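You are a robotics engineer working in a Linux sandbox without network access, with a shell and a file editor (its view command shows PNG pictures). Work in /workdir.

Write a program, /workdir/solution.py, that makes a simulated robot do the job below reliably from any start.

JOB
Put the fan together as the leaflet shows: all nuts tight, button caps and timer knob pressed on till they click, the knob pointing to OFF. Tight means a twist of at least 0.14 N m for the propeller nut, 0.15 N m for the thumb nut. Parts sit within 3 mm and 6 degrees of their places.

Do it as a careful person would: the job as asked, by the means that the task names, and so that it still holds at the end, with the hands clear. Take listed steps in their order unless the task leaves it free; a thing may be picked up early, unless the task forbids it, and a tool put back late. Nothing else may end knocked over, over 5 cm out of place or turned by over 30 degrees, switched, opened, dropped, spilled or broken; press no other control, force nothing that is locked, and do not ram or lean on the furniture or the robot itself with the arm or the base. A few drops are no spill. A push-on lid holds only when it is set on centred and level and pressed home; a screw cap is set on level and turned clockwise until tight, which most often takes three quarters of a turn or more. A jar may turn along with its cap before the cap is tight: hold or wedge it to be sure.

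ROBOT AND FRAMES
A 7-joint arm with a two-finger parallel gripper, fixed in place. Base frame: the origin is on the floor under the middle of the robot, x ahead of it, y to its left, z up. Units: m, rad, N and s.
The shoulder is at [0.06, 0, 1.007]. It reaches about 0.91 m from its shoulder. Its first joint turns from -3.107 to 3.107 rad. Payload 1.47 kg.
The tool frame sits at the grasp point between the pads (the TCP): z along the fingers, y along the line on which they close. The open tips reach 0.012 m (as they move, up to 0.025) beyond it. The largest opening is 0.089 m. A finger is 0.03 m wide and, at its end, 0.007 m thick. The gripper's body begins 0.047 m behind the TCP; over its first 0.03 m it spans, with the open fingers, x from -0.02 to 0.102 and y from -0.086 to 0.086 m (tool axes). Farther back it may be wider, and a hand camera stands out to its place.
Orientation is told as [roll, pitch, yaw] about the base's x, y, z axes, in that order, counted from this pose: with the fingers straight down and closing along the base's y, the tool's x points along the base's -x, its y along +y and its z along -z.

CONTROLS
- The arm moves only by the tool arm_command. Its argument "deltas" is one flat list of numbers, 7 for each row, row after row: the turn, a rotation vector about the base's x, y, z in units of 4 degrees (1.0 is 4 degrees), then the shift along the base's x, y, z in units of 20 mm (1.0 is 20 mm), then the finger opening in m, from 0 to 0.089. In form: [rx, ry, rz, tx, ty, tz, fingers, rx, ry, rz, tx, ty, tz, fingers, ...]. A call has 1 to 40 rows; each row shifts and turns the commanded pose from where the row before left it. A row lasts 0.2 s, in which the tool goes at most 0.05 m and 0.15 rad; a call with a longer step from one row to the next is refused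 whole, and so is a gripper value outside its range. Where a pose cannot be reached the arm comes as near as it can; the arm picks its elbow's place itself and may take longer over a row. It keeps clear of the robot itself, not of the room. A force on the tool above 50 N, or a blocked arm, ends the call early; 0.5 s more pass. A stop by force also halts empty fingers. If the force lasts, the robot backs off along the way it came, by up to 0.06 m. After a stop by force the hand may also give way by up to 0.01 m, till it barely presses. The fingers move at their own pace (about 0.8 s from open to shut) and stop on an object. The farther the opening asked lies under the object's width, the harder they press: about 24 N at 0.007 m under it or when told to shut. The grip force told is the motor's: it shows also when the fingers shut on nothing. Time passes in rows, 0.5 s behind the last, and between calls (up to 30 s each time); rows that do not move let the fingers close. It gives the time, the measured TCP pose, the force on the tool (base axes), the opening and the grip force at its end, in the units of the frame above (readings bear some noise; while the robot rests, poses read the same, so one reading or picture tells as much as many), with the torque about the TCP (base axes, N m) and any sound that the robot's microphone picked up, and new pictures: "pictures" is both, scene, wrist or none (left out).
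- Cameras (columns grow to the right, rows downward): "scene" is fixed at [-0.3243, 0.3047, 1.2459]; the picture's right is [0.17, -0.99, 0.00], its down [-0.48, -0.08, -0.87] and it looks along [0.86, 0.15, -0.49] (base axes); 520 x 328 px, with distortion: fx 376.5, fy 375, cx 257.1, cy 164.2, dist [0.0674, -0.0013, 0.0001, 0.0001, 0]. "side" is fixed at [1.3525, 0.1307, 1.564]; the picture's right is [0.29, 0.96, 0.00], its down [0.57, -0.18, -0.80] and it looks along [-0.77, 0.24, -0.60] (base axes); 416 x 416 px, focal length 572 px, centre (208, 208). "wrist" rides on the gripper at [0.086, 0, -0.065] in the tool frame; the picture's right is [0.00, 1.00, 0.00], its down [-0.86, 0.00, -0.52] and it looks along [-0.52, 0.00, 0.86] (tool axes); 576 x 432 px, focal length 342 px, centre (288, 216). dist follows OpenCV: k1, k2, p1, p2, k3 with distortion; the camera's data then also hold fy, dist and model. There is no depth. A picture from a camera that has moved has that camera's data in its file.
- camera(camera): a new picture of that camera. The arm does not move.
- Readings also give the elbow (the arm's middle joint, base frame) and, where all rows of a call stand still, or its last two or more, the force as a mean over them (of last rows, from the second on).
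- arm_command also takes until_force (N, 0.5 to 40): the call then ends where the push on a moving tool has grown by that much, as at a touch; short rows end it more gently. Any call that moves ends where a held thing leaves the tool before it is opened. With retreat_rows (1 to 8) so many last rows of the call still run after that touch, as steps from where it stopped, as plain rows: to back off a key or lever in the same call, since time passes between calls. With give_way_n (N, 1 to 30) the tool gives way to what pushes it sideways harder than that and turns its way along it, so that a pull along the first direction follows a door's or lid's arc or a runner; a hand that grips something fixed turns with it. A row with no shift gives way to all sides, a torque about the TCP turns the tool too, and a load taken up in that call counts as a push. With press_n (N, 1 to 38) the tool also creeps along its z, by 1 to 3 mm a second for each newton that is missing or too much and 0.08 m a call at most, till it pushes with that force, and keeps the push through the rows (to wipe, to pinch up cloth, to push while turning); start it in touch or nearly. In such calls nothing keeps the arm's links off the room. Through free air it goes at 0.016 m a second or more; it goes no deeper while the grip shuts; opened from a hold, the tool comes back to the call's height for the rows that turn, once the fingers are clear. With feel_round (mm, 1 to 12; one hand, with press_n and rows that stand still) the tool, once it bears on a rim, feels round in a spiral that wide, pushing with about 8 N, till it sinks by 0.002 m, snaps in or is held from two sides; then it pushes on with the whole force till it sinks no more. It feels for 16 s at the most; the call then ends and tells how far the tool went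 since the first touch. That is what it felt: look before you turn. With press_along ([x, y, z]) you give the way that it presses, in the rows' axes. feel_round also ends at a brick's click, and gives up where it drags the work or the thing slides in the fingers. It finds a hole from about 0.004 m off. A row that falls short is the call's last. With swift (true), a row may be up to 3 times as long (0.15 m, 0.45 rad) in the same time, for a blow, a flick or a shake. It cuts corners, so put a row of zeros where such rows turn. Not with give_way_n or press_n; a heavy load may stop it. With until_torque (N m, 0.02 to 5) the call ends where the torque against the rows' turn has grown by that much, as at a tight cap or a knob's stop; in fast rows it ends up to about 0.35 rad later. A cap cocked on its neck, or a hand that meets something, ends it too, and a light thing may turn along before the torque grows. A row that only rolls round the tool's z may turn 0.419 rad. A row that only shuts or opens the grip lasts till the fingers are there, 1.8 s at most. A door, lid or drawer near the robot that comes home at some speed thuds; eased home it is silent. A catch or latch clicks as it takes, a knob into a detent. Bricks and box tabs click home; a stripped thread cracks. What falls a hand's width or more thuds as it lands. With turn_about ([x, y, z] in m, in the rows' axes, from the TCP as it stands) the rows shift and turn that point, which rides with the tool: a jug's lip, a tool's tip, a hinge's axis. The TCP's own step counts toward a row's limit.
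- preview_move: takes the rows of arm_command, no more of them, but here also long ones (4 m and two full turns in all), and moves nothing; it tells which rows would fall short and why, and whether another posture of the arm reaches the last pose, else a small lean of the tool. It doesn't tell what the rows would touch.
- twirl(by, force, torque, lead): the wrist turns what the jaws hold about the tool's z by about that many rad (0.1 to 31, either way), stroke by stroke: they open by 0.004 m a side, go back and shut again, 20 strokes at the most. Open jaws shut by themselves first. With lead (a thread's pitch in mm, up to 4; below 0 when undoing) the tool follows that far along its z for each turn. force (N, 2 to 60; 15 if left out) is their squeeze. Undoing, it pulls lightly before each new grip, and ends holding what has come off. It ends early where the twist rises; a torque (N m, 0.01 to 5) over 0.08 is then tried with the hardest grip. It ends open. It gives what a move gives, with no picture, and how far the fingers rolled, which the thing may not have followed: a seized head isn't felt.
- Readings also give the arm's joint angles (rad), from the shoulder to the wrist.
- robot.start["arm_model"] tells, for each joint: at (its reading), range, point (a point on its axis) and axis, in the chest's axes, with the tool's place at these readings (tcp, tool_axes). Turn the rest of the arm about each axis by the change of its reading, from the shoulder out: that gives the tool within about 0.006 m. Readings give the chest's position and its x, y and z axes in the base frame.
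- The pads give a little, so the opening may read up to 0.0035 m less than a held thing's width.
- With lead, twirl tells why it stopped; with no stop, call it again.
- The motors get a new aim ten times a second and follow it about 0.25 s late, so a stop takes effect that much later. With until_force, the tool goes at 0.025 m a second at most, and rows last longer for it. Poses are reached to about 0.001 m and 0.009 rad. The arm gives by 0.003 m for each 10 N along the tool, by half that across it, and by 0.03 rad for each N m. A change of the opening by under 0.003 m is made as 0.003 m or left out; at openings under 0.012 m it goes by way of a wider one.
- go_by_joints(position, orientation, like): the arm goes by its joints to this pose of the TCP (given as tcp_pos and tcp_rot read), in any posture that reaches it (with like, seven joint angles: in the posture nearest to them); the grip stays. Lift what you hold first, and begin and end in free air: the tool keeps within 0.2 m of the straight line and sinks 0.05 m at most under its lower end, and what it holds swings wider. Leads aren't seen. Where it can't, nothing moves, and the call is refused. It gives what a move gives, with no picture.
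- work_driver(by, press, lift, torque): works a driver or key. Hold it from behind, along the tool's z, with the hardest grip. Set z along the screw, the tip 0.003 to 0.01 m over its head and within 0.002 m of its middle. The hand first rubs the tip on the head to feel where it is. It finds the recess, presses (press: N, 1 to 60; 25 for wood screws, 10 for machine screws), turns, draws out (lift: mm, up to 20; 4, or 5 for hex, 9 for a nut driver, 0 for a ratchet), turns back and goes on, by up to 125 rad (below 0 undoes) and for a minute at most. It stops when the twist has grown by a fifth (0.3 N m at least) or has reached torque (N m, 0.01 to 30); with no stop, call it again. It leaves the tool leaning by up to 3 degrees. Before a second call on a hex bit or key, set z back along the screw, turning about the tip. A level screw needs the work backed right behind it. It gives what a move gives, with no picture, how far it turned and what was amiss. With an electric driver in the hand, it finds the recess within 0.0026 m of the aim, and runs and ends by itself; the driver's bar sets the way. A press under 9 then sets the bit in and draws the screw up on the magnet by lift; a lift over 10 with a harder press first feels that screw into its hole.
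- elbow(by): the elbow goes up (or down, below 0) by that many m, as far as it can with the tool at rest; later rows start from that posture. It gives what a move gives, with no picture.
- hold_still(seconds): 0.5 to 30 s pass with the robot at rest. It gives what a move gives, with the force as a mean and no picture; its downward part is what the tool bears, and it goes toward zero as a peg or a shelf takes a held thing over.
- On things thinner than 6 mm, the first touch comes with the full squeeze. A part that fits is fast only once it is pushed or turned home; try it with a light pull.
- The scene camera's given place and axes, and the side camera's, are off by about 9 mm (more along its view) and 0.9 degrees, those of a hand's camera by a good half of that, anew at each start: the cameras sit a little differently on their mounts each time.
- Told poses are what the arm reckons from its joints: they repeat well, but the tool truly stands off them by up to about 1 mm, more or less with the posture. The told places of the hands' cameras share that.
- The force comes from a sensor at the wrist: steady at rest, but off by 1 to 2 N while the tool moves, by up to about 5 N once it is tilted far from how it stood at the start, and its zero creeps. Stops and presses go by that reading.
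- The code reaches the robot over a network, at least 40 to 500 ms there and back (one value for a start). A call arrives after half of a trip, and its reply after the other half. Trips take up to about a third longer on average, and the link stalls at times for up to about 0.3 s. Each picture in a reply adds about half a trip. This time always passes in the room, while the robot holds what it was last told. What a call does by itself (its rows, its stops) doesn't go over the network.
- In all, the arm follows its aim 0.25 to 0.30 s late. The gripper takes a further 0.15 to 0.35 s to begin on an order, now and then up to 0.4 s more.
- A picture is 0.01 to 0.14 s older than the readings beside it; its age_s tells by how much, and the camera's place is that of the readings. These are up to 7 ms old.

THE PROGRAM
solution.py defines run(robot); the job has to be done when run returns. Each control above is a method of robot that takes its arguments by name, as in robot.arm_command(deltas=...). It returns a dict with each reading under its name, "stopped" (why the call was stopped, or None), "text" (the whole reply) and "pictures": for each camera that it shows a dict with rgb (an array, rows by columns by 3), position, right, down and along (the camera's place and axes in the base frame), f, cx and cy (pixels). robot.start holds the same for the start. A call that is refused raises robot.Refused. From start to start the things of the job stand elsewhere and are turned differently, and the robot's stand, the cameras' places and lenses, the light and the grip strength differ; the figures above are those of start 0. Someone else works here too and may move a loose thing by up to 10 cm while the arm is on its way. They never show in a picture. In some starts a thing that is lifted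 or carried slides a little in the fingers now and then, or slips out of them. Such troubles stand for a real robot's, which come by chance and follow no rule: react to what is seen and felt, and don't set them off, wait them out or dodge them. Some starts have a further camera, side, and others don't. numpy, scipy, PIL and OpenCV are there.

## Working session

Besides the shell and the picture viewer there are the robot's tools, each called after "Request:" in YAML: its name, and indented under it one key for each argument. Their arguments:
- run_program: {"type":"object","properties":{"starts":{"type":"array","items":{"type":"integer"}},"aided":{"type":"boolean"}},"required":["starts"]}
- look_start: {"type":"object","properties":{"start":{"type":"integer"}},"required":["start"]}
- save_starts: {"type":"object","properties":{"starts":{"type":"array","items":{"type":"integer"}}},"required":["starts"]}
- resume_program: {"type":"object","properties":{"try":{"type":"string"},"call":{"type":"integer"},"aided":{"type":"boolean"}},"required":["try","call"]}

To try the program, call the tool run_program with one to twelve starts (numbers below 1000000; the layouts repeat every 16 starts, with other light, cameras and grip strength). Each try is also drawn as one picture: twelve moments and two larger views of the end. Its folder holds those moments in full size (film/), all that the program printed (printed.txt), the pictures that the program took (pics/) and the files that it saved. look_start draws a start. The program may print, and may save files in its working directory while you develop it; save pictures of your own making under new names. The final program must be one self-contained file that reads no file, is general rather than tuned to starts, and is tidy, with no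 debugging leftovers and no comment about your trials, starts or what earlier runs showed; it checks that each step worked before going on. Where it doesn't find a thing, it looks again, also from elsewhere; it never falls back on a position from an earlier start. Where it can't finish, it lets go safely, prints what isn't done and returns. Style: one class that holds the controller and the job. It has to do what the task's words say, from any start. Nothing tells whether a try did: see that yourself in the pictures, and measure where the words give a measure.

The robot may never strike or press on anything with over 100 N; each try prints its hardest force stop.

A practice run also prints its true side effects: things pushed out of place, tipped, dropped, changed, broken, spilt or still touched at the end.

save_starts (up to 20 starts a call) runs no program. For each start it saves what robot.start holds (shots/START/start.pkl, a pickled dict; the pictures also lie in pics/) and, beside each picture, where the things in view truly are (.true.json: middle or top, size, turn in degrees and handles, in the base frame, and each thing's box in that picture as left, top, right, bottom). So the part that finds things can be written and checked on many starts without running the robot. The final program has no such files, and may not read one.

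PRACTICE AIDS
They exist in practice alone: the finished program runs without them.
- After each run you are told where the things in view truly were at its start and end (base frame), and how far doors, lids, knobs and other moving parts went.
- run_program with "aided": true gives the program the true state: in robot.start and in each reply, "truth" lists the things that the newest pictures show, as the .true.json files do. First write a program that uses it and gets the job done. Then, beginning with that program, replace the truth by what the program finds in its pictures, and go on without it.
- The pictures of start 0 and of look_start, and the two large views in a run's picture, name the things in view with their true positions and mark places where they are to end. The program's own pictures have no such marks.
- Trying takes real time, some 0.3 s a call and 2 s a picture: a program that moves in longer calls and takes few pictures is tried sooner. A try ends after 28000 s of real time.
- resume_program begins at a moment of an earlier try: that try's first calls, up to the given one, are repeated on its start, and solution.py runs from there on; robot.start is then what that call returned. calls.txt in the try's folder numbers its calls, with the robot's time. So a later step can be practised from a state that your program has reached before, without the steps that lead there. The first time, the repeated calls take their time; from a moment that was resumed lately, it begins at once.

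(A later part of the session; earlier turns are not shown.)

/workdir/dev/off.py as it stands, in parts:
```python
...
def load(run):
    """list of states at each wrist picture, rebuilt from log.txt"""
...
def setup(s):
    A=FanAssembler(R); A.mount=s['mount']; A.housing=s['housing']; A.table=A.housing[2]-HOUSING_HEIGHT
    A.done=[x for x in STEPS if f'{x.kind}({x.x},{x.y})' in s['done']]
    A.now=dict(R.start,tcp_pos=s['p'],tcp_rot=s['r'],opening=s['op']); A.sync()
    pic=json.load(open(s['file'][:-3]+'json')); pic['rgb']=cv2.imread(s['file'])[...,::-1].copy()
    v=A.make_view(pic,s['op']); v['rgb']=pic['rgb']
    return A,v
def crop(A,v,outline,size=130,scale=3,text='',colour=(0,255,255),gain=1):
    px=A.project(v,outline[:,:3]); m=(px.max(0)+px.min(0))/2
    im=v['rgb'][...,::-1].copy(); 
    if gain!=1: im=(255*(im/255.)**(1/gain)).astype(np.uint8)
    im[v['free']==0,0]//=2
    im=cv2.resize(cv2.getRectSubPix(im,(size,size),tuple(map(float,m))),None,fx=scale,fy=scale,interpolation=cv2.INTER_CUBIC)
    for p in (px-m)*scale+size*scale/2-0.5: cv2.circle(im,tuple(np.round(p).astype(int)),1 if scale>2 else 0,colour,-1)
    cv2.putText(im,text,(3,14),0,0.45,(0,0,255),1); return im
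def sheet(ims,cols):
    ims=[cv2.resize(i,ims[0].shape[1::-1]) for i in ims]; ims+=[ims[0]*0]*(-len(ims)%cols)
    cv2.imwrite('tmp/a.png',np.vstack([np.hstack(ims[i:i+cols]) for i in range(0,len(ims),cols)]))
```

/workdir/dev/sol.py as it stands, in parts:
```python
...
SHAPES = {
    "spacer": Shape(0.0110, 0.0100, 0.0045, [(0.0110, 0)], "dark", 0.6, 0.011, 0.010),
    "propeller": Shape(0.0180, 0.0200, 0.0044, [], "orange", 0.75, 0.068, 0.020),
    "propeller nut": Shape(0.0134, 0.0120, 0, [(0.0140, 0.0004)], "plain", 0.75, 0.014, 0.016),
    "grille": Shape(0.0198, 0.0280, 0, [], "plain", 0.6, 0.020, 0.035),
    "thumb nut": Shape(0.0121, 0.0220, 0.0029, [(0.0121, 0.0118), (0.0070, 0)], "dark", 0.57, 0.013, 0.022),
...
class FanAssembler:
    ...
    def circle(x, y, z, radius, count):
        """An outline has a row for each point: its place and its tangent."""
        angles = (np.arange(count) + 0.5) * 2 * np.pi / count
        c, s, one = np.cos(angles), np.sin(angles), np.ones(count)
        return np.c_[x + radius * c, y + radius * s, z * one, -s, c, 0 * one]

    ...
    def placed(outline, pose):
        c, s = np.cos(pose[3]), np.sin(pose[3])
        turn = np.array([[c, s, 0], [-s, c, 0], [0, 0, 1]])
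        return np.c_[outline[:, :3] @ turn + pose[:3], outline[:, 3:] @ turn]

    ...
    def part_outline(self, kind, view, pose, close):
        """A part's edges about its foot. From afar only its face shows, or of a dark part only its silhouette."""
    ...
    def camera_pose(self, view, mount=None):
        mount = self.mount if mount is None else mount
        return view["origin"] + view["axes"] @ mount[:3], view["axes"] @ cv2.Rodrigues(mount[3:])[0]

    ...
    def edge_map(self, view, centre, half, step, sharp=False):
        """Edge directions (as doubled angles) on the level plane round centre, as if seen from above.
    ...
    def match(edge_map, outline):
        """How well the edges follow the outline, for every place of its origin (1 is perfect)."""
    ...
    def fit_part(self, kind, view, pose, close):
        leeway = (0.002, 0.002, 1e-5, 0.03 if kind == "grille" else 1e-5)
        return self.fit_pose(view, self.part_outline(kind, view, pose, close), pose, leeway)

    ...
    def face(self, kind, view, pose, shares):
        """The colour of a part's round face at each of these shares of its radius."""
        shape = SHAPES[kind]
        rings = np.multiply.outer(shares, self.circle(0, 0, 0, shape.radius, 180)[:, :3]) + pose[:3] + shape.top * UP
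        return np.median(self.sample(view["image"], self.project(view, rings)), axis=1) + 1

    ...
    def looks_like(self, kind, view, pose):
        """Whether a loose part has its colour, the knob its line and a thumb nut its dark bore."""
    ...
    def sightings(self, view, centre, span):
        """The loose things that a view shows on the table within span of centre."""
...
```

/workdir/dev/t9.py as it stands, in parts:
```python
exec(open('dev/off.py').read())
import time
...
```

Request:
run_program:
  starts: [200,201,202,203,204,205,206,207,208,209,210,211]

```text
start 200: the program ran to its end; ended at 1147 s after 434 calls; force stops 0; side effects: none; picture: runs/050_start200/film.png
truly, at the start (base frame, m): shaft spacer middle [0.429, 0.429, 0.745], turned -5.0 degrees; orange propeller middle [0.65, 0.478, 0.75], turned -74.0 degrees; front grille middle [0.6, 0.663, 0.757], turned 0.0 degrees; propeller nut middle [0.525, 0.457, 0.748], turned -4.0 degrees; thumb nut middle [0.314, 0.409, 0.751], turned -10.0 degrees; thumb nut middle [0.198, 0.561, 0.751], turned 35.0 degrees; thumb nut middle [0.357, 0.436, 0.751], turned 178.0 degrees; thumb nut middle [0.286, 0.458, 0.751], turned -85.0 degrees; red button cap middle [0.235, 0.453, 0.747], turned 84.0 degrees; white button cap middle [0.48, 0.468, 0.747], turned -71.0 degrees; blue button cap middle [0.354, 0.486, 0.747], turned 35.0 degrees; timer knob middle [0.408, 0.485, 0.749], turned 84.0 degrees
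truly, at the end (base frame, m): shaft spacer middle [0.336, 0.614, 0.773], turned 11.0 degrees; orange propeller middle [0.338, 0.615, 0.788], turned -48.0 degrees; front grille middle [0.336, 0.615, 0.823], turned 0.0 degrees; propeller nut middle [0.336, 0.614, 0.806], turned -158.0 degrees; thumb nut middle [0.265, 0.685, 0.821], turned 24.0 degrees; thumb nut middle [0.407, 0.685, 0.821], turned 19.0 degrees; thumb nut middle [0.406, 0.543, 0.821], turned -80.0 degrees; thumb nut middle [0.264, 0.543, 0.821], turned 28.0 degrees; red button cap middle [0.452, 0.615, 0.816], turned 83.0 degrees; white button cap middle [0.452, 0.58, 0.816], turned -48.0 degrees; blue button cap middle [0.451, 0.545, 0.816], turned 6.0 degrees; timer knob middle [0.452, 0.665, 0.818], turned 1.0 degrees; fan housing middle [0.363, 0.614, 0.781], turned 0.0 degrees; leaflet middle [0.435, 0.844, 0.873], turned 0.0 degrees; glass chimney middle [0.145, 0.68, 0.802], turned 0.0 degrees; smoke cap middle [0.14, 0.54, 0.754], turned 0.0 degrees
done 12 sim 1146.3 real 1489

start 201: the program ran to its end; ended at 1006 s after 398 calls; force stops 0; side effects: none; picture: runs/050_start201/film.png
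truly, at the start (base frame, m): shaft spacer middle [0.218, 0.362, 0.745], turned -21.0 degrees; orange propeller middle [0.501, 0.382, 0.75], turned 0.0 degrees; front grille middle [0.523, 0.557, 0.757], turned 3.0 degrees; propeller nut middle [0.357, 0.316, 0.748], turned -84.0 degrees; thumb nut middle [0.032, 0.494, 0.751], turned -72.0 degrees; thumb nut middle [0.255, 0.317, 0.751], turned -15.0 degrees; thumb nut middle [0.098, 0.391, 0.751], turned -65.0 degrees; thumb nut middle [0.316, 0.363, 0.751], turned 173.0 degrees; red button cap middle [0.063, 0.324, 0.747], turned 130.0 degrees; white button cap middle [0.613, 0.421, 0.747], turned 59.0 degrees; blue button cap middle [0.403, 0.373, 0.747], turned 70.0 degrees; timer knob middle [0.123, 0.303, 0.749], turned -69.0 degrees; glass chimney middle [0.045, 0.58, 0.802], turned 0.0 degrees; smoke cap middle [0.04, 0.44, 0.754], turned 0.0 degrees; lamp tank middle [-0.106, 0.51, 0.773], turned 0.0 degrees; filler cap middle [-0.005, 0.36, 0.748], turned 0.0 degrees
truly, at the end (base frame, m): shaft spacer middle [0.236, 0.514, 0.773], turned -16.0 degrees; orange propeller middle [0.235, 0.516, 0.788], turned 39.0 degrees; front grille middle [0.235, 0.514, 0.823], turned 0.0 degrees; propeller nut middle [0.236, 0.514, 0.806], turned 113.0 degrees; thumb nut middle [0.165, 0.585, 0.821], turned -30.0 degrees; thumb nut middle [0.164, 0.443, 0.821], turned 108.0 degrees; thumb nut middle [0.306, 0.442, 0.821], turned -2.0 degrees; thumb nut middle [0.307, 0.584, 0.821], turned -71.0 degrees; red button cap middle [0.352, 0.515, 0.816], turned 119.0 degrees; white button cap middle [0.351, 0.48, 0.816], turned 97.0 degrees; blue button cap middle [0.351, 0.445, 0.816], turned 25.0 degrees; timer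 knob middle [0.352, 0.565, 0.818], turned -2.0 degrees; fan housing middle [0.263, 0.514, 0.781], turned 0.0 degrees; leaflet middle [0.335, 0.744, 0.873], turned 0.0 degrees; glass chimney middle [0.045, 0.58, 0.802], turned 0.0 degrees; smoke cap middle [0.04, 0.44, 0.754], turned 0.0 degrees
done 12 sim 1005.5 real 1273

start 202: the program ran to its end; ended at 931 s after 392 calls; force stops 0; side effects: none; picture: runs/050_start202/film.png
truly, at the start (base frame, m): shaft spacer middle [0.161, 0.452, 0.745], turned 89.0 degrees; orange propeller middle [0.637, 0.418, 0.75], turned 80.0 degrees; front grille middle [0.559, 0.605, 0.757], turned -1.0 degrees; propeller nut middle [0.427, 0.39, 0.748], turned -7.0 degrees; thumb nut middle [0.228, 0.421, 0.751], turned -170.0 degrees; thumb nut middle [0.207, 0.37, 0.751], turned 73.0 degrees; thumb nut middle [0.108, 0.551, 0.751], turned -146.0 degrees; thumb nut middle [0.091, 0.419, 0.751], turned -54.0 degrees; red button cap middle [0.275, 0.439, 0.747], turned -145.0 degrees; white button cap middle [0.358, 0.431, 0.747], turned -77.0 degrees; blue button cap middle [0.303, 0.335, 0.747], turned -99.0 degrees; timer knob middle [0.504, 0.475, 0.749], turned -70.0 degrees; fan housing middle [0.313, 0.565, 0.781], turned 0.0 degrees; smoke cap middle [0.09, 0.49, 0.754], turned 0.0 degrees; glass chimney middle [0.095, 0.63, 0.802], turned 0.0 degrees; filler cap middle [0.045, 0.41, 0.748], turned 0.0 degrees
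truly, at the end (base frame, m): shaft spacer middle [0.286, 0.566, 0.773], turned 80.0 degrees; orange propeller middle [0.284, 0.566, 0.788], turned 113.0 degrees; front grille middle [0.286, 0.567, 0.823], turned 0.0 degrees; propeller nut middle [0.286, 0.566, 0.806], turned -180.0 degrees; thumb nut middle [0.357, 0.637, 0.821], turned -118.0 degrees; thumb nut middle [0.215, 0.637, 0.821], turned -173.0 degrees; thumb nut middle [0.357, 0.495, 0.821], turned -152.0 degrees; thumb nut middle [0.215, 0.495, 0.821], turned 37.0 degrees; red button cap middle [0.402, 0.567, 0.816], turned -173.0 degrees; white button cap middle [0.402, 0.532, 0.816], turned 64.0 degrees; blue button cap middle [0.402, 0.497, 0.816], turned -109.0 degrees; timer knob middle [0.402, 0.617, 0.818], turned 0.0 degrees; fan housing middle [0.313, 0.566, 0.781], turned 0.0 degrees; leaflet middle [0.366, 0.795, 0.873], turned 0.0 degrees; glass chimney middle [0.095, 0.63, 0.802], turned 0.0 degrees; smoke cap middle [0.09, 0.49, 0.754], turned 0.0 degrees
done 12 sim 931.1 real 1295

start 203: the program ran to its end; ended at 1197 s after 416 calls; force stops 0; side effects: none; picture: runs/050_start203/film.png
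truly, at the start (base frame, m): shaft spacer middle [0.193, 0.37, 0.745], turned -50.0 degrees; orange propeller middle [0.672, 0.401, 0.75], turned -86.0 degrees; front grille middle [0.63, 0.611, 0.757], turned 0.0 degrees; propeller nut middle [0.491, 0.386, 0.748], turned 84.0 degrees; thumb nut middle [0.428, 0.423, 0.751], turned 105.0 degrees; thumb nut middle [0.369, 0.401, 0.751], turned -115.0 degrees; thumb nut middle [0.139, 0.332, 0.751], turned 176.0 degrees; thumb nut middle [0.137, 0.558, 0.751], turned 63.0 degrees; red button cap middle [0.531, 0.491, 0.747], turned 150.0 degrees; white button cap middle [0.496, 0.446, 0.747], turned -107.0 degrees; blue button cap middle [0.207, 0.433, 0.747], turned -43.0 degrees; timer knob middle [0.273, 0.438, 0.749], turned -95.0 degrees; fan housing middle [0.363, 0.565, 0.781], turned 0.0 degrees
truly, at the end (base frame, m): shaft spacer middle [0.335, 0.565, 0.773], turned -55.0 degrees; orange propeller middle [0.337, 0.566, 0.788], turned -56.0 degrees; front grille middle [0.335, 0.566, 0.823], turned 0.0 degrees; propeller nut middle [0.335, 0.566, 0.806], turned -86.0 degrees; thumb nut middle [0.406, 0.637, 0.821], turned 159.0 degrees; thumb nut middle [0.406, 0.495, 0.821], turned -6.0 degrees; thumb nut middle [0.264, 0.637, 0.821], turned -84.0 degrees; thumb nut middle [0.264, 0.495, 0.821], turned 146.0 degrees; red button cap middle [0.451, 0.568, 0.816], turned 168.0 degrees; white button cap middle [0.451, 0.533, 0.816], turned -116.0 degrees; blue button cap middle [0.451, 0.498, 0.816], turned -108.0 degrees; timer knob middle [0.451, 0.618, 0.818], turned -1.0 degrees; fan housing middle [0.363, 0.566, 0.781], turned 0.0 degrees; leaflet middle [0.435, 0.794, 0.873], turned 0.0 degrees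; glass chimney middle [0.145, 0.63, 0.802], turned 0.0 degrees; smoke cap middle [0.14, 0.49, 0.754], turned 0.0 degrees
done 12 sim 1195.9 real 1499

start 204: the program ran to its end; ended at 1195 s after 421 calls; force stops 0; side effects: none; picture: runs/050_start204/film.png
truly, at the start (base frame, m): shaft spacer middle [0.106, 0.475, 0.745], turned 165.0 degrees; orange propeller middle [0.57, 0.441, 0.75], turned -88.0 degrees; front grille middle [0.57, 0.619, 0.757], turned -1.0 degrees; propeller nut middle [0.415, 0.47, 0.748], turned -157.0 degrees; thumb nut middle [0.275, 0.427, 0.751], turned 163.0 degrees; thumb nut middle [0.179, 0.469, 0.751], turned 22.0 degrees; thumb nut middle [0.158, 0.39, 0.751], turned -96.0 degrees; thumb nut middle [0.232, 0.477, 0.751], turned 121.0 degrees; red button cap middle [0.292, 0.488, 0.747], turned -107.0 degrees; white button cap middle [0.2, 0.427, 0.747], turned 179.0 degrees; blue button cap middle [0.082, 0.591, 0.747], turned -59.0 degrees; timer knob middle [0.384, 0.418, 0.749], turned 95.0 degrees
truly, at the end (base frame, m): shaft spacer middle [0.287, 0.614, 0.773], turned 150.0 degrees; orange propeller middle [0.289, 0.615, 0.788], turned -59.0 degrees; front grille middle [0.287, 0.615, 0.823], turned 0.0 degrees; propeller nut middle [0.286, 0.614, 0.806], turned 22.0 degrees; thumb nut middle [0.215, 0.685, 0.821], turned -133.0 degrees; thumb nut middle [0.215, 0.543, 0.821], turned 111.0 degrees; thumb nut middle [0.357, 0.685, 0.821], turned -88.0 degrees; thumb nut middle [0.357, 0.543, 0.821], turned -144.0 degrees; red button cap middle [0.402, 0.616, 0.816], turned -116.0 degrees; white button cap middle [0.402, 0.581, 0.816], turned -165.0 degrees; blue button cap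 middle [0.402, 0.546, 0.816], turned -170.0 degrees; timer knob middle [0.402, 0.666, 0.818], turned 0.0 degrees; fan housing middle [0.314, 0.614, 0.781], turned 0.0 degrees; leaflet middle [0.385, 0.844, 0.873], turned 0.0 degrees; glass chimney middle [0.095, 0.68, 0.802], turned 0.0 degrees; smoke cap middle [0.09, 0.54, 0.754], turned 0.0 degrees
done 12 sim 1195.1 real 1562

start 205: the program ran to its end; ended at 1004 s after 411 calls; force stops 0; side effects: none; picture: runs/050_start205/film.png
truly, at the start (base frame, m): shaft spacer middle [0.299, 0.493, 0.745], turned -118.0 degrees; orange propeller middle [0.535, 0.48, 0.75], turned -91.0 degrees; front grille middle [0.45, 0.663, 0.757], turned 0.0 degrees; propeller nut middle [0.04, 0.603, 0.748], turned 158.0 degrees; thumb nut middle [0.334, 0.443, 0.751], turned -177.0 degrees; thumb nut middle [0.224, 0.444, 0.751], turned 145.0 degrees; thumb nut middle [0.005, 0.433, 0.751], turned -38.0 degrees; thumb nut middle [0.153, 0.423, 0.751], turned -88.0 degrees; red button cap middle [0.075, 0.452, 0.747], turned -99.0 degrees; white button cap middle [0.067, 0.405, 0.747], turned -73.0 degrees; blue button cap middle [0.173, 0.482, 0.747], turned 81.0 degrees; timer knob middle [0.37, 0.392, 0.749], turned 89.0 degrees
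truly, at the end (base frame, m): shaft spacer middle [0.185, 0.615, 0.773], turned -127.0 degrees; orange propeller middle [0.187, 0.615, 0.788], turned -59.0 degrees; front grille middle [0.185, 0.616, 0.823], turned 0.0 degrees; propeller nut middle [0.185, 0.615, 0.806], turned 60.0 degrees; thumb nut middle [0.257, 0.685, 0.821], turned -68.0 degrees; thumb nut middle [0.114, 0.545, 0.821], turned -108.0 degrees; thumb nut middle [0.256, 0.543, 0.821], turned 39.0 degrees; thumb nut middle [0.115, 0.687, 0.821], turned 21.0 degrees; red button cap middle [0.301, 0.616, 0.816], turned -114.0 degrees; white button cap middle [0.301, 0.581, 0.816], turned -88.0 degrees; blue button cap middle [0.301, 0.546, 0.816], turned 60.0 degrees; timer knob middle [0.302, 0.666, 0.818], turned -2.0 degrees; fan housing middle [0.213, 0.615, 0.781], turned 0.0 degrees; leaflet middle [0.285, 0.844, 0.873], turned 0.0 degrees; glass chimney middle [-0.005, 0.68, 0.802], turned 0.0 degrees; smoke cap middle [-0.01, 0.54, 0.754], turned 0.0 degrees
done 12 sim 1003.8 real 1348

start 206: the program ran to its end; ended at 979 s after 382 calls; force stops 0; side effects: none; picture: runs/050_start206/film.png
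truly, at the start (base frame, m): shaft spacer middle [0.037, 0.296, 0.745], turned 15.0 degrees; orange propeller middle [0.653, 0.356, 0.75], turned 158.0 degrees; front grille middle [0.55, 0.563, 0.757], turned 0.0 degrees; propeller nut middle [0.11, 0.341, 0.748], turned -32.0 degrees; thumb nut middle [0.226, 0.382, 0.751], turned 115.0 degrees; thumb nut middle [0.133, 0.518, 0.751], turned 135.0 degrees; thumb nut middle [0.444, 0.328, 0.751], turned 53.0 degrees; thumb nut middle [0.499, 0.336, 0.751], turned -72.0 degrees; red button cap middle [0.15, 0.471, 0.747], turned 62.0 degrees; white button cap middle [0.355, 0.303, 0.747], turned 111.0 degrees; blue button cap middle [0.446, 0.394, 0.747], turned 69.0 degrees; timer knob middle [0.374, 0.371, 0.749], turned 151.0 degrees; glass chimney middle [0.095, 0.58, 0.802], turned 0.0 degrees; smoke cap middle [0.09, 0.44, 0.754], turned 0.0 degrees; filler cap middle [0.045, 0.36, 0.748], turned 0.0 degrees; cork seal middle [-0.025, 0.36, 0.744], turned 0.0 degrees
truly, at the end (base frame, m): shaft spacer middle [0.285, 0.514, 0.773], turned -12.0 degrees; orange propeller middle [0.284, 0.511, 0.788], turned -167.0 degrees; front grille middle [0.285, 0.515, 0.823], turned 0.0 degrees; propeller nut middle [0.285, 0.514, 0.806], turned 123.0 degrees; thumb nut middle [0.214, 0.585, 0.821], turned -131.0 degrees; thumb nut middle [0.356, 0.443, 0.821], turned -140.0 degrees; thumb nut middle [0.356, 0.585, 0.821], turned -165.0 degrees; thumb nut middle [0.214, 0.443, 0.821], turned 42.0 degrees; red button cap middle [0.401, 0.516, 0.816], turned 120.0 degrees; white button cap middle [0.401, 0.481, 0.816], turned 144.0 degrees; blue button cap middle [0.401, 0.446, 0.816], turned -7.0 degrees; timer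 knob middle [0.401, 0.566, 0.818], turned -1.0 degrees; fan housing middle [0.312, 0.514, 0.781], turned 0.0 degrees; leaflet middle [0.385, 0.744, 0.873], turned 0.0 degrees; glass chimney middle [0.095, 0.58, 0.802], turned 0.0 degrees; smoke cap middle [0.09, 0.44, 0.754], turned 0.0 degrees
done 12 sim 978.8 real 1313

start 207: the program ran to its end; ended at 1132 s after 447 calls; force stops 0; side effects: none; picture: runs/050_start207/film.png
truly, at the start (base frame, m): shaft spacer middle [0.295, 0.426, 0.745], turned 27.0 degrees; orange propeller middle [0.628, 0.462, 0.75], turned -10.0 degrees; front grille middle [0.6, 0.663, 0.757], turned 0.0 degrees; propeller nut middle [0.345, 0.433, 0.748], turned 136.0 degrees; thumb nut middle [0.136, 0.41, 0.751], turned 161.0 degrees; thumb nut middle [0.439, 0.484, 0.751], turned 98.0 degrees; thumb nut middle [0.153, 0.462, 0.751], turned -155.0 degrees; thumb nut middle [0.291, 0.484, 0.751], turned 23.0 degrees; red button cap middle [0.207, 0.438, 0.747], turned 96.0 degrees; white button cap middle [0.246, 0.437, 0.747], turned -113.0 degrees; blue button cap middle [0.377, 0.483, 0.747], turned 97.0 degrees; timer knob middle [0.5, 0.431, 0.749], turned 32.0 degrees; fan housing middle [0.363, 0.615, 0.781], turned 0.0 degrees; smoke cap middle [0.14, 0.54, 0.754], turned 0.0 degrees; filler cap middle [0.095, 0.46, 0.748], turned 0.0 degrees
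truly, at the end (base frame, m): shaft spacer middle [0.334, 0.613, 0.773], turned 53.0 degrees; orange propeller middle [0.334, 0.615, 0.788], turned 17.0 degrees; front grille middle [0.333, 0.613, 0.823], turned 0.0 degrees; propeller nut middle [0.334, 0.613, 0.806], turned -45.0 degrees; thumb nut middle [0.405, 0.542, 0.821], turned -125.0 degrees; thumb nut middle [0.263, 0.683, 0.821], turned 121.0 degrees; thumb nut middle [0.405, 0.684, 0.821], turned -168.0 degrees; thumb nut middle [0.263, 0.541, 0.821], turned 125.0 degrees; red button cap middle [0.45, 0.615, 0.816], turned 93.0 degrees; white button cap middle [0.45, 0.58, 0.816], turned -73.0 degrees; blue button cap middle [0.45, 0.545, 0.816], turned -147.0 degrees; timer knob middle [0.45, 0.665, 0.818], turned 0.0 degrees; fan housing middle [0.362, 0.613, 0.781], turned 0.0 degrees; leaflet middle [0.449, 0.849, 0.873], turned 1.0 degrees; glass chimney middle [0.145, 0.68, 0.802], turned 0.0 degrees; smoke cap middle [0.14, 0.54, 0.754], turned 0.0 degrees
done 12 sim 1131.8 real 1567

start 208: the program ran to its end; ended at 978 s after 406 calls; force stops 0; side effects: none; picture: runs/050_start208/film.png
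truly, at the start (base frame, m): shaft spacer middle [0.297, 0.386, 0.745], turned 95.0 degrees; orange propeller middle [0.645, 0.419, 0.75], turned 39.0 degrees; front grille middle [0.55, 0.613, 0.757], turned 0.0 degrees; propeller nut middle [0.393, 0.44, 0.748], turned -11.0 degrees; thumb nut middle [0.141, 0.345, 0.751], turned -76.0 degrees; thumb nut middle [0.112, 0.423, 0.751], turned -170.0 degrees; thumb nut middle [0.336, 0.437, 0.751], turned 101.0 degrees; thumb nut middle [0.193, 0.384, 0.751], turned 174.0 degrees; red button cap middle [0.257, 0.37, 0.747], turned -173.0 degrees; white button cap middle [0.144, 0.483, 0.747], turned 65.0 degrees; blue button cap middle [0.469, 0.465, 0.747], turned 134.0 degrees; timer knob middle [0.438, 0.382, 0.749], turned 83.0 degrees; fan housing middle [0.313, 0.565, 0.781], turned 0.0 degrees; smoke cap middle [0.09, 0.49, 0.754], turned 0.0 degrees; filler cap middle [0.045, 0.41, 0.748], turned 0.0 degrees; glass chimney middle [0.095, 0.63, 0.802], turned 0.0 degrees
truly, at the end (base frame, m): shaft spacer middle [0.286, 0.561, 0.773], turned 93.0 degrees; orange propeller middle [0.283, 0.561, 0.788], turned 74.0 degrees; front grille middle [0.285, 0.561, 0.823], turned 0.0 degrees; propeller nut middle [0.285, 0.561, 0.806], turned 136.0 degrees; thumb nut middle [0.214, 0.631, 0.821], turned 27.0 degrees; thumb nut middle [0.356, 0.632, 0.821], turned -74.0 degrees; thumb nut middle [0.215, 0.489, 0.821], turned -162.0 degrees; thumb nut middle [0.357, 0.49, 0.821], turned -85.0 degrees; red button cap middle [0.401, 0.564, 0.816], turned -161.0 degrees; white button cap middle [0.402, 0.529, 0.816], turned -7.0 degrees; blue button cap middle [0.402, 0.494, 0.816], turned 163.0 degrees; timer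 knob middle [0.401, 0.614, 0.818], turned 0.0 degrees; fan housing middle [0.313, 0.561, 0.781], turned 1.0 degrees; leaflet middle [0.384, 0.795, 0.873], turned 0.0 degrees; glass chimney middle [0.095, 0.63, 0.802], turned 0.0 degrees; smoke cap middle [0.09, 0.49, 0.754], turned 0.0 degrees
done 12 sim 977.8 real 1300

start 209: the program ran to its end; ended at 1601 s after 626 calls; force stops 0; side effects: none; picture: runs/050_start209/film.png
truly, at the start (base frame, m): shaft spacer middle [0.262, 0.456, 0.745], turned -172.0 degrees; orange propeller middle [0.638, 0.484, 0.75], turned -105.0 degrees; front grille middle [0.554, 0.686, 0.757], turned 2.0 degrees; propeller nut middle [0.093, 0.481, 0.748], turned -150.0 degrees; thumb nut middle [0.509, 0.467, 0.751], turned -148.0 degrees; thumb nut middle [0.139, 0.65, 0.751], turned 141.0 degrees; thumb nut middle [0.355, 0.439, 0.751], turned 80.0 degrees; thumb nut middle [0.169, 0.508, 0.751], turned -109.0 degrees; red button cap middle [0.283, 0.537, 0.747], turned 9.0 degrees; white button cap middle [0.468, 0.556, 0.747], turned 17.0 degrees; blue button cap middle [0.15, 0.583, 0.747], turned 166.0 degrees; timer knob middle [0.397, 0.514, 0.749], turned -111.0 degrees; burner collar middle [-0.115, 0.51, 0.753], turned 0.0 degrees; cork seal middle [-0.025, 0.51, 0.744], turned 0.0 degrees; filler cap middle [0.045, 0.51, 0.748], turned 0.0 degrees; lamp tank middle [-0.056, 0.66, 0.773], turned 0.0 degrees
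truly, at the end (base frame, m): shaft spacer middle [0.286, 0.662, 0.773], turned -169.0 degrees; orange propeller middle [0.288, 0.662, 0.788], turned -79.0 degrees; front grille middle [0.285, 0.663, 0.823], turned 0.0 degrees; propeller nut middle [0.285, 0.663, 0.806], turned 31.0 degrees; thumb nut middle [0.214, 0.734, 0.821], turned -119.0 degrees; thumb nut middle [0.356, 0.733, 0.821], turned 159.0 degrees; thumb nut middle [0.356, 0.591, 0.821], turned -171.0 degrees; thumb nut middle [0.214, 0.592, 0.821], turned -12.0 degrees; red button cap middle [0.401, 0.664, 0.816], turned 5.0 degrees; white button cap middle [0.401, 0.629, 0.816], turned -11.0 degrees; blue button cap middle [0.401, 0.594, 0.816], turned 53.0 degrees; timer knob middle [0.265, 0.766, 0.757], turned -180.0 degrees; fan housing middle [0.313, 0.663, 0.781], turned 0.0 degrees; leaflet middle [0.385, 0.894, 0.873], turned 0.0 degrees; glass chimney middle [0.095, 0.73, 0.802], turned 0.0 degrees; smoke cap middle [0.09, 0.59, 0.754], turned 0.0 degrees
stopped in row 4: the held thing left the tool; the commanded pose is now the measured one
the knob did not go on
the knob was not found
the knob was not found
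the knob was not found
the knob was not found
the knob was not found
Not done: knob - the knob is not home
done 11 sim 1600.5 real 2028

start 210: the program ran to its end; ended at 1107 s after 580 calls; force stops 0; side effects: none; picture: runs/050_start210/film.png
truly, at the start (base frame, m): shaft spacer middle [0.06, 0.371, 0.745], turned 87.0 degrees; orange propeller middle [0.542, 0.419, 0.75], turned 80.0 degrees; front grille middle [0.5, 0.613, 0.757], turned 0.0 degrees; propeller nut middle [0.054, 0.422, 0.748], turned 26.0 degrees; thumb nut middle [0.152, 0.342, 0.751], turned -89.0 degrees; thumb nut middle [0.107, 0.505, 0.751], turned 101.0 degrees; thumb nut middle [0.126, 0.424, 0.751], turned 158.0 degrees; thumb nut middle [0.228, 0.364, 0.751], turned -6.0 degrees; red button cap middle [0.418, 0.424, 0.747], turned 156.0 degrees; white button cap middle [0.433, 0.49, 0.747], turned 14.0 degrees; blue button cap middle [0.259, 0.425, 0.747], turned 22.0 degrees; timer knob middle [0.398, 0.374, 0.749], turned 71.0 degrees; fan housing middle [0.263, 0.565, 0.781], turned 0.0 degrees
truly, at the end (base frame, m): shaft spacer middle [0.235, 0.566, 0.773], turned 53.0 degrees; orange propeller middle [0.232, 0.566, 0.788], turned 108.0 degrees; front grille middle [0.5, 0.613, 0.757], turned 0.0 degrees; propeller nut middle [0.054, 0.422, 0.748], turned 26.0 degrees; thumb nut middle [0.152, 0.342, 0.751], turned -89.0 degrees; thumb nut middle [0.107, 0.505, 0.751], turned 101.0 degrees; thumb nut middle [0.126, 0.424, 0.751], turned 158.0 degrees; thumb nut middle [0.228, 0.364, 0.751], turned -6.0 degrees; red button cap middle [0.418, 0.424, 0.747], turned 156.0 degrees; white button cap middle [0.433, 0.49, 0.747], turned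 14.0 degrees; blue button cap middle [0.259, 0.425, 0.747], turned 22.0 degrees; timer knob middle [0.398, 0.374, 0.749], turned 71.0 degrees; fan housing middle [0.263, 0.565, 0.781], turned 0.0 degrees; smoke cap middle [0.04, 0.49, 0.754], turned 0.0 degrees; glass chimney middle [0.045, 0.63, 0.802], turned 0.0 degrees; filler cap middle [-0.005, 0.41, 0.748], turned 0.0 degrees
the propeller nut could not be picked up
the propeller nut could not be picked up
the propeller nut could not be picked up
the propeller nut could not be picked up
the propeller nut could not be picked up
the propeller nut could not be picked up
Not done: propeller nut, grille, thumb nut, thumb nut, thumb nut, thumb nut, blue cap, white cap, red cap, knob - the propeller nut is not home
done 2 sim 1107.2 real 1233

start 211: the program ran to its end; ended at 1011 s after 372 calls; force stops 0; side effects: none; picture: runs/050_start211/film.png
truly, at the start (base frame, m): shaft spacer middle [0.355, 0.431, 0.745], turned -101.0 degrees; orange propeller middle [0.633, 0.423, 0.75], turned -28.0 degrees; front grille middle [0.55, 0.613, 0.757], turned 0.0 degrees; propeller nut middle [0.247, 0.431, 0.748], turned 151.0 degrees; thumb nut middle [0.405, 0.388, 0.751], turned 177.0 degrees; thumb nut middle [0.308, 0.436, 0.751], turned 79.0 degrees; thumb nut middle [0.177, 0.411, 0.751], turned -118.0 degrees; thumb nut middle [0.11, 0.428, 0.751], turned -155.0 degrees; red button cap middle [0.292, 0.378, 0.747], turned 9.0 degrees; white button cap middle [0.465, 0.345, 0.747], turned 119.0 degrees; blue button cap middle [0.252, 0.382, 0.747], turned 78.0 degrees; timer knob middle [0.496, 0.415, 0.749], turned 18.0 degrees
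truly, at the end (base frame, m): shaft spacer middle [0.285, 0.563, 0.773], turned -111.0 degrees; orange propeller middle [0.285, 0.566, 0.788], turned 1.0 degrees; front grille middle [0.284, 0.564, 0.823], turned 0.0 degrees; propeller nut middle [0.285, 0.564, 0.806], turned -42.0 degrees; thumb nut middle [0.214, 0.635, 0.821], turned -56.0 degrees; thumb nut middle [0.356, 0.492, 0.821], turned 167.0 degrees; thumb nut middle [0.214, 0.493, 0.821], turned -14.0 degrees; thumb nut middle [0.356, 0.634, 0.821], turned -62.0 degrees; red button cap middle [0.401, 0.565, 0.816], turned 26.0 degrees; white button cap middle [0.401, 0.53, 0.816], turned 151.0 degrees; blue button cap middle [0.401, 0.495, 0.816], turned 135.0 degrees; timer knob middle [0.401, 0.615, 0.818], turned 1.0 degrees; fan housing middle [0.312, 0.563, 0.781], turned 0.0 degrees; leaflet middle [0.383, 0.795, 0.873], turned 0.0 degrees; glass chimney middle [0.095, 0.63, 0.802], turned 0.0 degrees; smoke cap middle [0.09, 0.49, 0.754], turned 0.0 degrees
done 12 sim 1010.7 real 1301
```

```bash
cd /workdir; awk '/do_step \[.propeller nut/{f=1} f' runs/050_start210/log.txt | cut -c1-260 | sed 's/ J \[[^]]*\]//' | head -60; grep "<< survey" runs/050_start210/log.txt | head -3 | cut -c1-900
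```

```text
>> do_step ['propeller nut(0,0)'] t 108.2
<< plan_grasp  [1.5861, 0.0] 
  #60 109.8 1  p [0.3083, 0.4998, 0.9143] r [0.002, 0.544, -1.872] F [0.1, -0.4, -0.5] T 0.03 op 0.0477 0.1  
  #61 112.1 8  p [0.0533, 0.4207, 0.9134] r [0.0, 0.0, -1.553] F [-0.1, 0.0, -0.3] T 0.0 op 0.0396 0.1  
  #62 picture
<< still_there [{'kind': 'propeller nut', 'pose': [0.0537, 0.4208, 0.7392, -0.0], 'score': 3.9792}] False  shares [0.25, 0.78, 0.66, 0.44, 0.19]
>> survey [] t 112.1
  #63 116.2 2  p [0.0538, 0.4209, 0.9133] r [-0.001, 0.0, -1.555] F [-0.2, -0.2, -0.1] T 0.0 op 0.0885 0.0  
  #64 120.1 15  p [0.5237, 0.4745, 0.9594] r [0.004, 0.545, -1.604] F [-0.1, 0.0, -0.4] T 0.02 op 0.0885 0.0  
  #65 picture
  #66 123.3 5  p [0.4202, 0.3346, 0.959] r [0.0, 0.539, -1.641] F [0.0, 0.0, -0.7] T 0.04 op 0.0885 0.2  
  #67 picture
  #68 126.7 7  p [0.2442, 0.336, 0.9591] r [-0.004, 0.546, -1.306] F [0.1, 0.3, -0.6] T 0.04 op 0.0885 0.0  
  #69 picture
  #70 131.1 8  p [0.0798, 0.3857, 0.959] r [0.004, 0.543, -0.855] F [0.1, 0.3, -0.8] T 0.03 op 0.0885 0.1  
  #71 picture
  #72 134.5 5  p [0.0721, 0.556, 0.959] r [-0.004, 0.548, -0.846] F [-0.2, 0.2, -0.7] T 0.01 op 0.0885 0.0  
  #73 picture
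<< survey  None [('grille', [0.499, 0.6128], 0.9), ('white cap', [0.4317, 0.4904], 3.0), ('red cap', [0.4166, 0.4237], 2.7), ('blue cap', [0.2583, 0.4237], 1.7), ('thumb nut', [0.2264, 0.3634], 2.3), ('knob', [0.3969, 0.3743], 1.7), ('propeller nut', [0.0526, 
<< plan_grasp  [1.5885, 0.0] 
  #74 139.5 8  p [0.0523, 0.4206, 0.9133] r [0.004, -0.002, -1.555] F [0.1, 0.1, -0.2] T 0.0 op 0.0396 0.0  
  #75 picture
<< still_there [{'kind': 'propeller nut', 'pose': [0.0526, 0.4209, 0.7392, -0.0], 'score': 2.875}] False  shares [0.25, 0.76, 0.74, 0.4, 0.08]
>> survey [] t 139.5
  #76 143.0 2  p [0.0523, 0.4207, 0.9132] r [0.004, -0.002, -1.555] F [0.1, 0.0, -0.3] T -0.01 op 0.0888 0.1  
  #77 147.7 20  p [0.4846, 0.5088, 0.9583] r [0.0, 0.543, -3.002] F [0.3, -0.2, -0.4] T 0.04 op 0.0888 0.0  
  #78 picture
  #79 151.0 5  p [0.3836, 0.3702, 0.9595] r [0.002, 0.546, -3.039] F [-0.1, -0.3, -0.5] T 0.04 op 0.0888 0.0  
  #80 picture
  #81 154.4 7  p [0.1984, 0.3576, 0.9588] r [0.001, 0.543, -2.705] F [-0.3, -0.3, -0.7] T 0.04 op 0.0888 0.0  
  #82 picture
  #83 158.2 8  p [0.0283, 0.3846, 0.9594] r [0.0, 0.546, -2.257] F [0.0, -0.5, -0.7] T 0.05 op 0.0888 0.0  
  #84 picture
  #85 161.7 5  p [0.02, 0.5546, 0.9576] r [-0.007, 0.541, -2.246] F [0.0, -0.4, -0.6] T 0.04 op 0.0888 0.1  
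  #86 picture
<< survey  None [('grille', [0.5, 0.6127], 1.0), ('white cap', [0.4327, 0.4903], 2.0), ('red cap', [0.4172, 0.4231], 1.8), ('thumb nut', [0.4346, 0.6747], 0.7), ('blue cap', [0.2592, 0.4241], 2.7), ('knob', [0.3977, 0.3739], 2.0), ('thumb nut', [0.2276, 0.3637
<< plan_grasp  [1.5861, 0.0] 
  #87 166.0 8  p [0.0537, 0.4216, 0.9141] r [-0.002, 0.0, -1.557] F [-0.4, 0.0, -0.3] T 0.0 op 0.0396 0.1  
  #88 picture
<< still_there [{'kind': 'propeller nut', 'pose': [0.0537, 0.4213, 0.7392, -0.0], 'score': 1.0}] False  shares [0.24, 0.35, 0.75, 0.71, 0.15]
>> survey [] t 166.0
  #89 169.6 2  p [0.0535, 0.4216, 0.914] r [-0.002, -0.002, -1.557] F [-0.1, -0.2, -0.4] T 0.0 op 0.0885 0.1  
  #90 173.7 17  p [0.4969, 0.4841, 0.959] r [0.003, 0.548, -2.306] F [-0.1, -0.2, -1.0] T 0.03 op 0.0885 0.1  
  #91 picture
  #92 177.1 5  p [0.3959, 0.3453, 0.9584] r [0.007, 0.541, -2.335] F [-0.2, 0.0, -0.8] T 0.02 op 0.0885 0.0  
  #93 picture
  #94 180.2 7  p [0.2173, 0.3396, 0.9599] r [-0.003, 0.545, -2.007] F [0.2, -0.4, -0.8] T 0.05 op 0.0885 0.2  
  #95 picture
  #96 185.0 8  p [0.0541, 0.3752, 0.9587] r [-0.002, 0.54, -1.561] F [0.0, -0.2, -0.9] T 0.03 op 0.0885 0.2  
  #97 picture
  #98 188.2 5  p [0.0461, 0.5466, 0.9587] r [0.002, 0.545, -1.539] F [0.1, -0.3, -0.8] T 0.03 op 0.0885 0.0  
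  #99 picture
<< survey  None [('grille', [0.4997, 0.6128], 0.9), ('white cap', [0.4324, 0.4904], 2.0), ('red cap', [0.4169, 0.4236], 2.9), ('knob', [0.3973, 0.3742], 2.6), ('propeller nut', [0.0532, 0.421], 3.0), ("lamp's smoke cap", [0.0397, 0.4896], 2.9), ('thumb nut', [
<< plan_grasp  [1.5871, 0.0] 
  #100 192.2 6  p [0.0531, 0.4196, 0.9139] r [-0.001, 0.003, -1.555] F [-0.1, -0.2, -0.7] T -0.01 op 0.0396 0.1  
  #101 picture
<< still_there [{'kind': 'propeller nut', 'pose': [0.0532, 0.421, 0.7392, -0.0], 'score': 3.0}] False  shares [0.25, 0.37, 0.79, 0.7, 0.27]
>> survey [] t 192.2
  #102 196.0 2  p [0.0532, 0.4199, 0.914] r [-0.001, 0.003, -1.555] F [-0.3, -0.1, -0.5] T 0.0 op 0.0888 0.1  
  #103 199.8 15  p [0.5237, 0.4747, 0.9586] r [-0.002, 0.545, -1.604] F [0.2, -0.3, -0.6] T 0.03 op 0.0888 0.0  
<< survey  None [('grille', [0.4997, 0.6126], 0.9), ('white cap', [0.4324, 0.4903], 2.0), ('red cap', [0.4169, 0.4235], 2.9), ('knob', [0.3975, 0.3741], 2.9), ('propeller', [0.5425, 0.4175], 1.8), ('propeller nut', [0.0527, 0.4212], 3.0), ("lamp's smoke cap", [0.0386, 0.4903], 2.9), ('thumb nut', [0.1058, 0.5039], 2.4), ("lamp's filler cap", [-0.0059, 0.4093], 2.7), ('thumb nut', [0.1249, 0.423], 2.3), ('blue cap', [0.2583, 0.4238], 1.7), ('thumb nut', [0.2264, 0.3633], 1.4), ('thumb nut', [0.1507, 0.3421], 1.2), ('spacer', [0.0585, 0.3708], 0.9), ("lamp's filler cap", [-0.1751, 0.4083], 0.8), ("lamp's filler cap", [-0.165, 0.5896], 0.8), ("lamp's chimney", [0.0446, 0.6308], 1.0), ("lamp's filler cap", [-0.1551, 0.556], 0.8)]
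<< survey  None [('grille', [0.499, 0.6128], 0.9), ('white cap', [0.4317, 0.4904], 3.0), ('red cap', [0.4166, 0.4237], 2.7), ('blue cap', [0.2583, 0.4237], 1.7), ('thumb nut', [0.2264, 0.3634], 2.3), ('knob', [0.3969, 0.3743], 1.7), ('propeller nut', [0.0526, 0.4209], 2.9), ("lamp's smoke cap", [0.0387, 0.4896], 2.9), ('thumb nut', [0.1059, 0.5038], 2.4), ("lamp's filler cap", [-0.0059, 0.4085], 1.8), ('thumb nut', [0.1248, 0.4227], 2.5), ('thumb nut', [0.1507, 0.3421], 1.4), ("lamp's smoke cap", [0.0448, 0.6192], 0.7), ("lamp's filler cap", [-0.175, 0.4075], 0.7), ("lamp's smoke cap", [-0.0656, 0.4136], 1.3), ("lamp's chimney", [0.0448, 0.6312], 0.9), ("lamp's filler cap", [-0.1652, 0.5553], 0.8)]
<< survey  None [('grille', [0.5, 0.6127], 1.0), ('white cap', [0.4327, 0.4903], 2.0), ('red cap', [0.4172, 0.4231], 1.8), ('thumb nut', [0.4346, 0.6747], 0.7), ('blue cap', [0.2592, 0.4241], 2.7), ('knob', [0.3977, 0.3739], 2.0), ('thumb nut', [0.2276, 0.3637], 1.6), ('thumb nut', [0.1517, 0.3424], 1.4), ('thumb nut', [0.1064, 0.5041], 2.3), ('thumb nut', [0.1259, 0.4229], 1.5), ("lamp's filler cap", [-0.0058, 0.4096], 2.5), ('propeller nut', [0.0537, 0.4213], 1.0), ("lamp's smoke cap", [0.0398, 0.4906], 2.0), ("lamp's smoke cap", [0.0458, 0.6203], 0.7), ("lamp's chimney", [0.0446, 0.631], 1.0)]
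```

```bash
cd /workdir && cat > tmp/q.py <<'E'
exec(open('dev/off.py').read())
S=load('runs/050_start210'); ims=[]
for n in (62,75,88):
    A,v=setup(S[n]); pose=np.array([0.0537,0.4208,A.table,0]); kind='propeller nut'
    p,sh=A.fit_part(kind,v,pose,False); print(n,p,sh,A.looks_like(kind,v,p),A.face(kind,v,p,(0.6,0.82)),v['grain'])
    print([(t['kind'],t['pose'][:2],round(float(t['score']),2)) for t in A.sightings(v,pose,0.07)])
    origin,level=A.camera_pose(v)[0],A.table+0.018; em=A.edge_map(v,np.r_[pose[:2],level],0.03,0.001); shape=SHAPES[kind]
    scale=(origin[2]-level)/(origin[2]-A.table-shape.top); print('match',A.match(em,A.circle(0,0,0,scale*shape.radius,48)).max())
    ims.append(crop(A,v,A.placed(A.part_outline(kind,v,p,False),p),150,3,str(n)))
ims.append(cv2.resize(v['rgb'][...,::-1],(450,450)))
sheet(ims,4)
E
python tmp/q.py
```

```text
62 [ 0.0535  0.4209  0.7392 -0.    ] 0.7291666666666666 True [[82.0532 84.3558 72.4284]
 [80.9638 83.6112 71.4863]] 0.73160696
[("lamp's smoke cap", array([0.0394, 0.4884]), 0.99), ("lamp's filler cap", array([-0.0053,  0.4081]), 0.93), ('thumb nut', array([0.1257, 0.4225]), 0.78), ('thumb nut', array([0.1073, 0.5037]), 0.66)]
match 0.5709142
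75 [ 0.053   0.421   0.7392 -0.    ] 0.8958333333333334 True [[84.7319 87.1443 74.8301]
 [85.3322 87.364  75.1084]] 0.7279291
[("lamp's smoke cap", array([0.0395, 0.4884]), 0.96), ("lamp's filler cap", array([-0.0063,  0.4081]), 0.93), ('thumb nut', array([0.1254, 0.4225]), 0.75), ('thumb nut', array([0.1069, 0.5036]), 0.74)]
match 0.6035213
88 [ 0.0533  0.4209  0.7392 -0.    ] 0.9166666666666666 True [[81.8419 84.4775 72.7514]
 [82.3716 84.6986 73.0248]] 0.72315514
[("lamp's smoke cap", array([0.0395, 0.4884]), 0.99), ("lamp's filler cap", array([-0.0063,  0.4091]), 0.93), ('thumb nut', array([0.1256, 0.4225]), 0.75), ('thumb nut', array([0.1072, 0.5036]), 0.71)]
match 0.5411114
```

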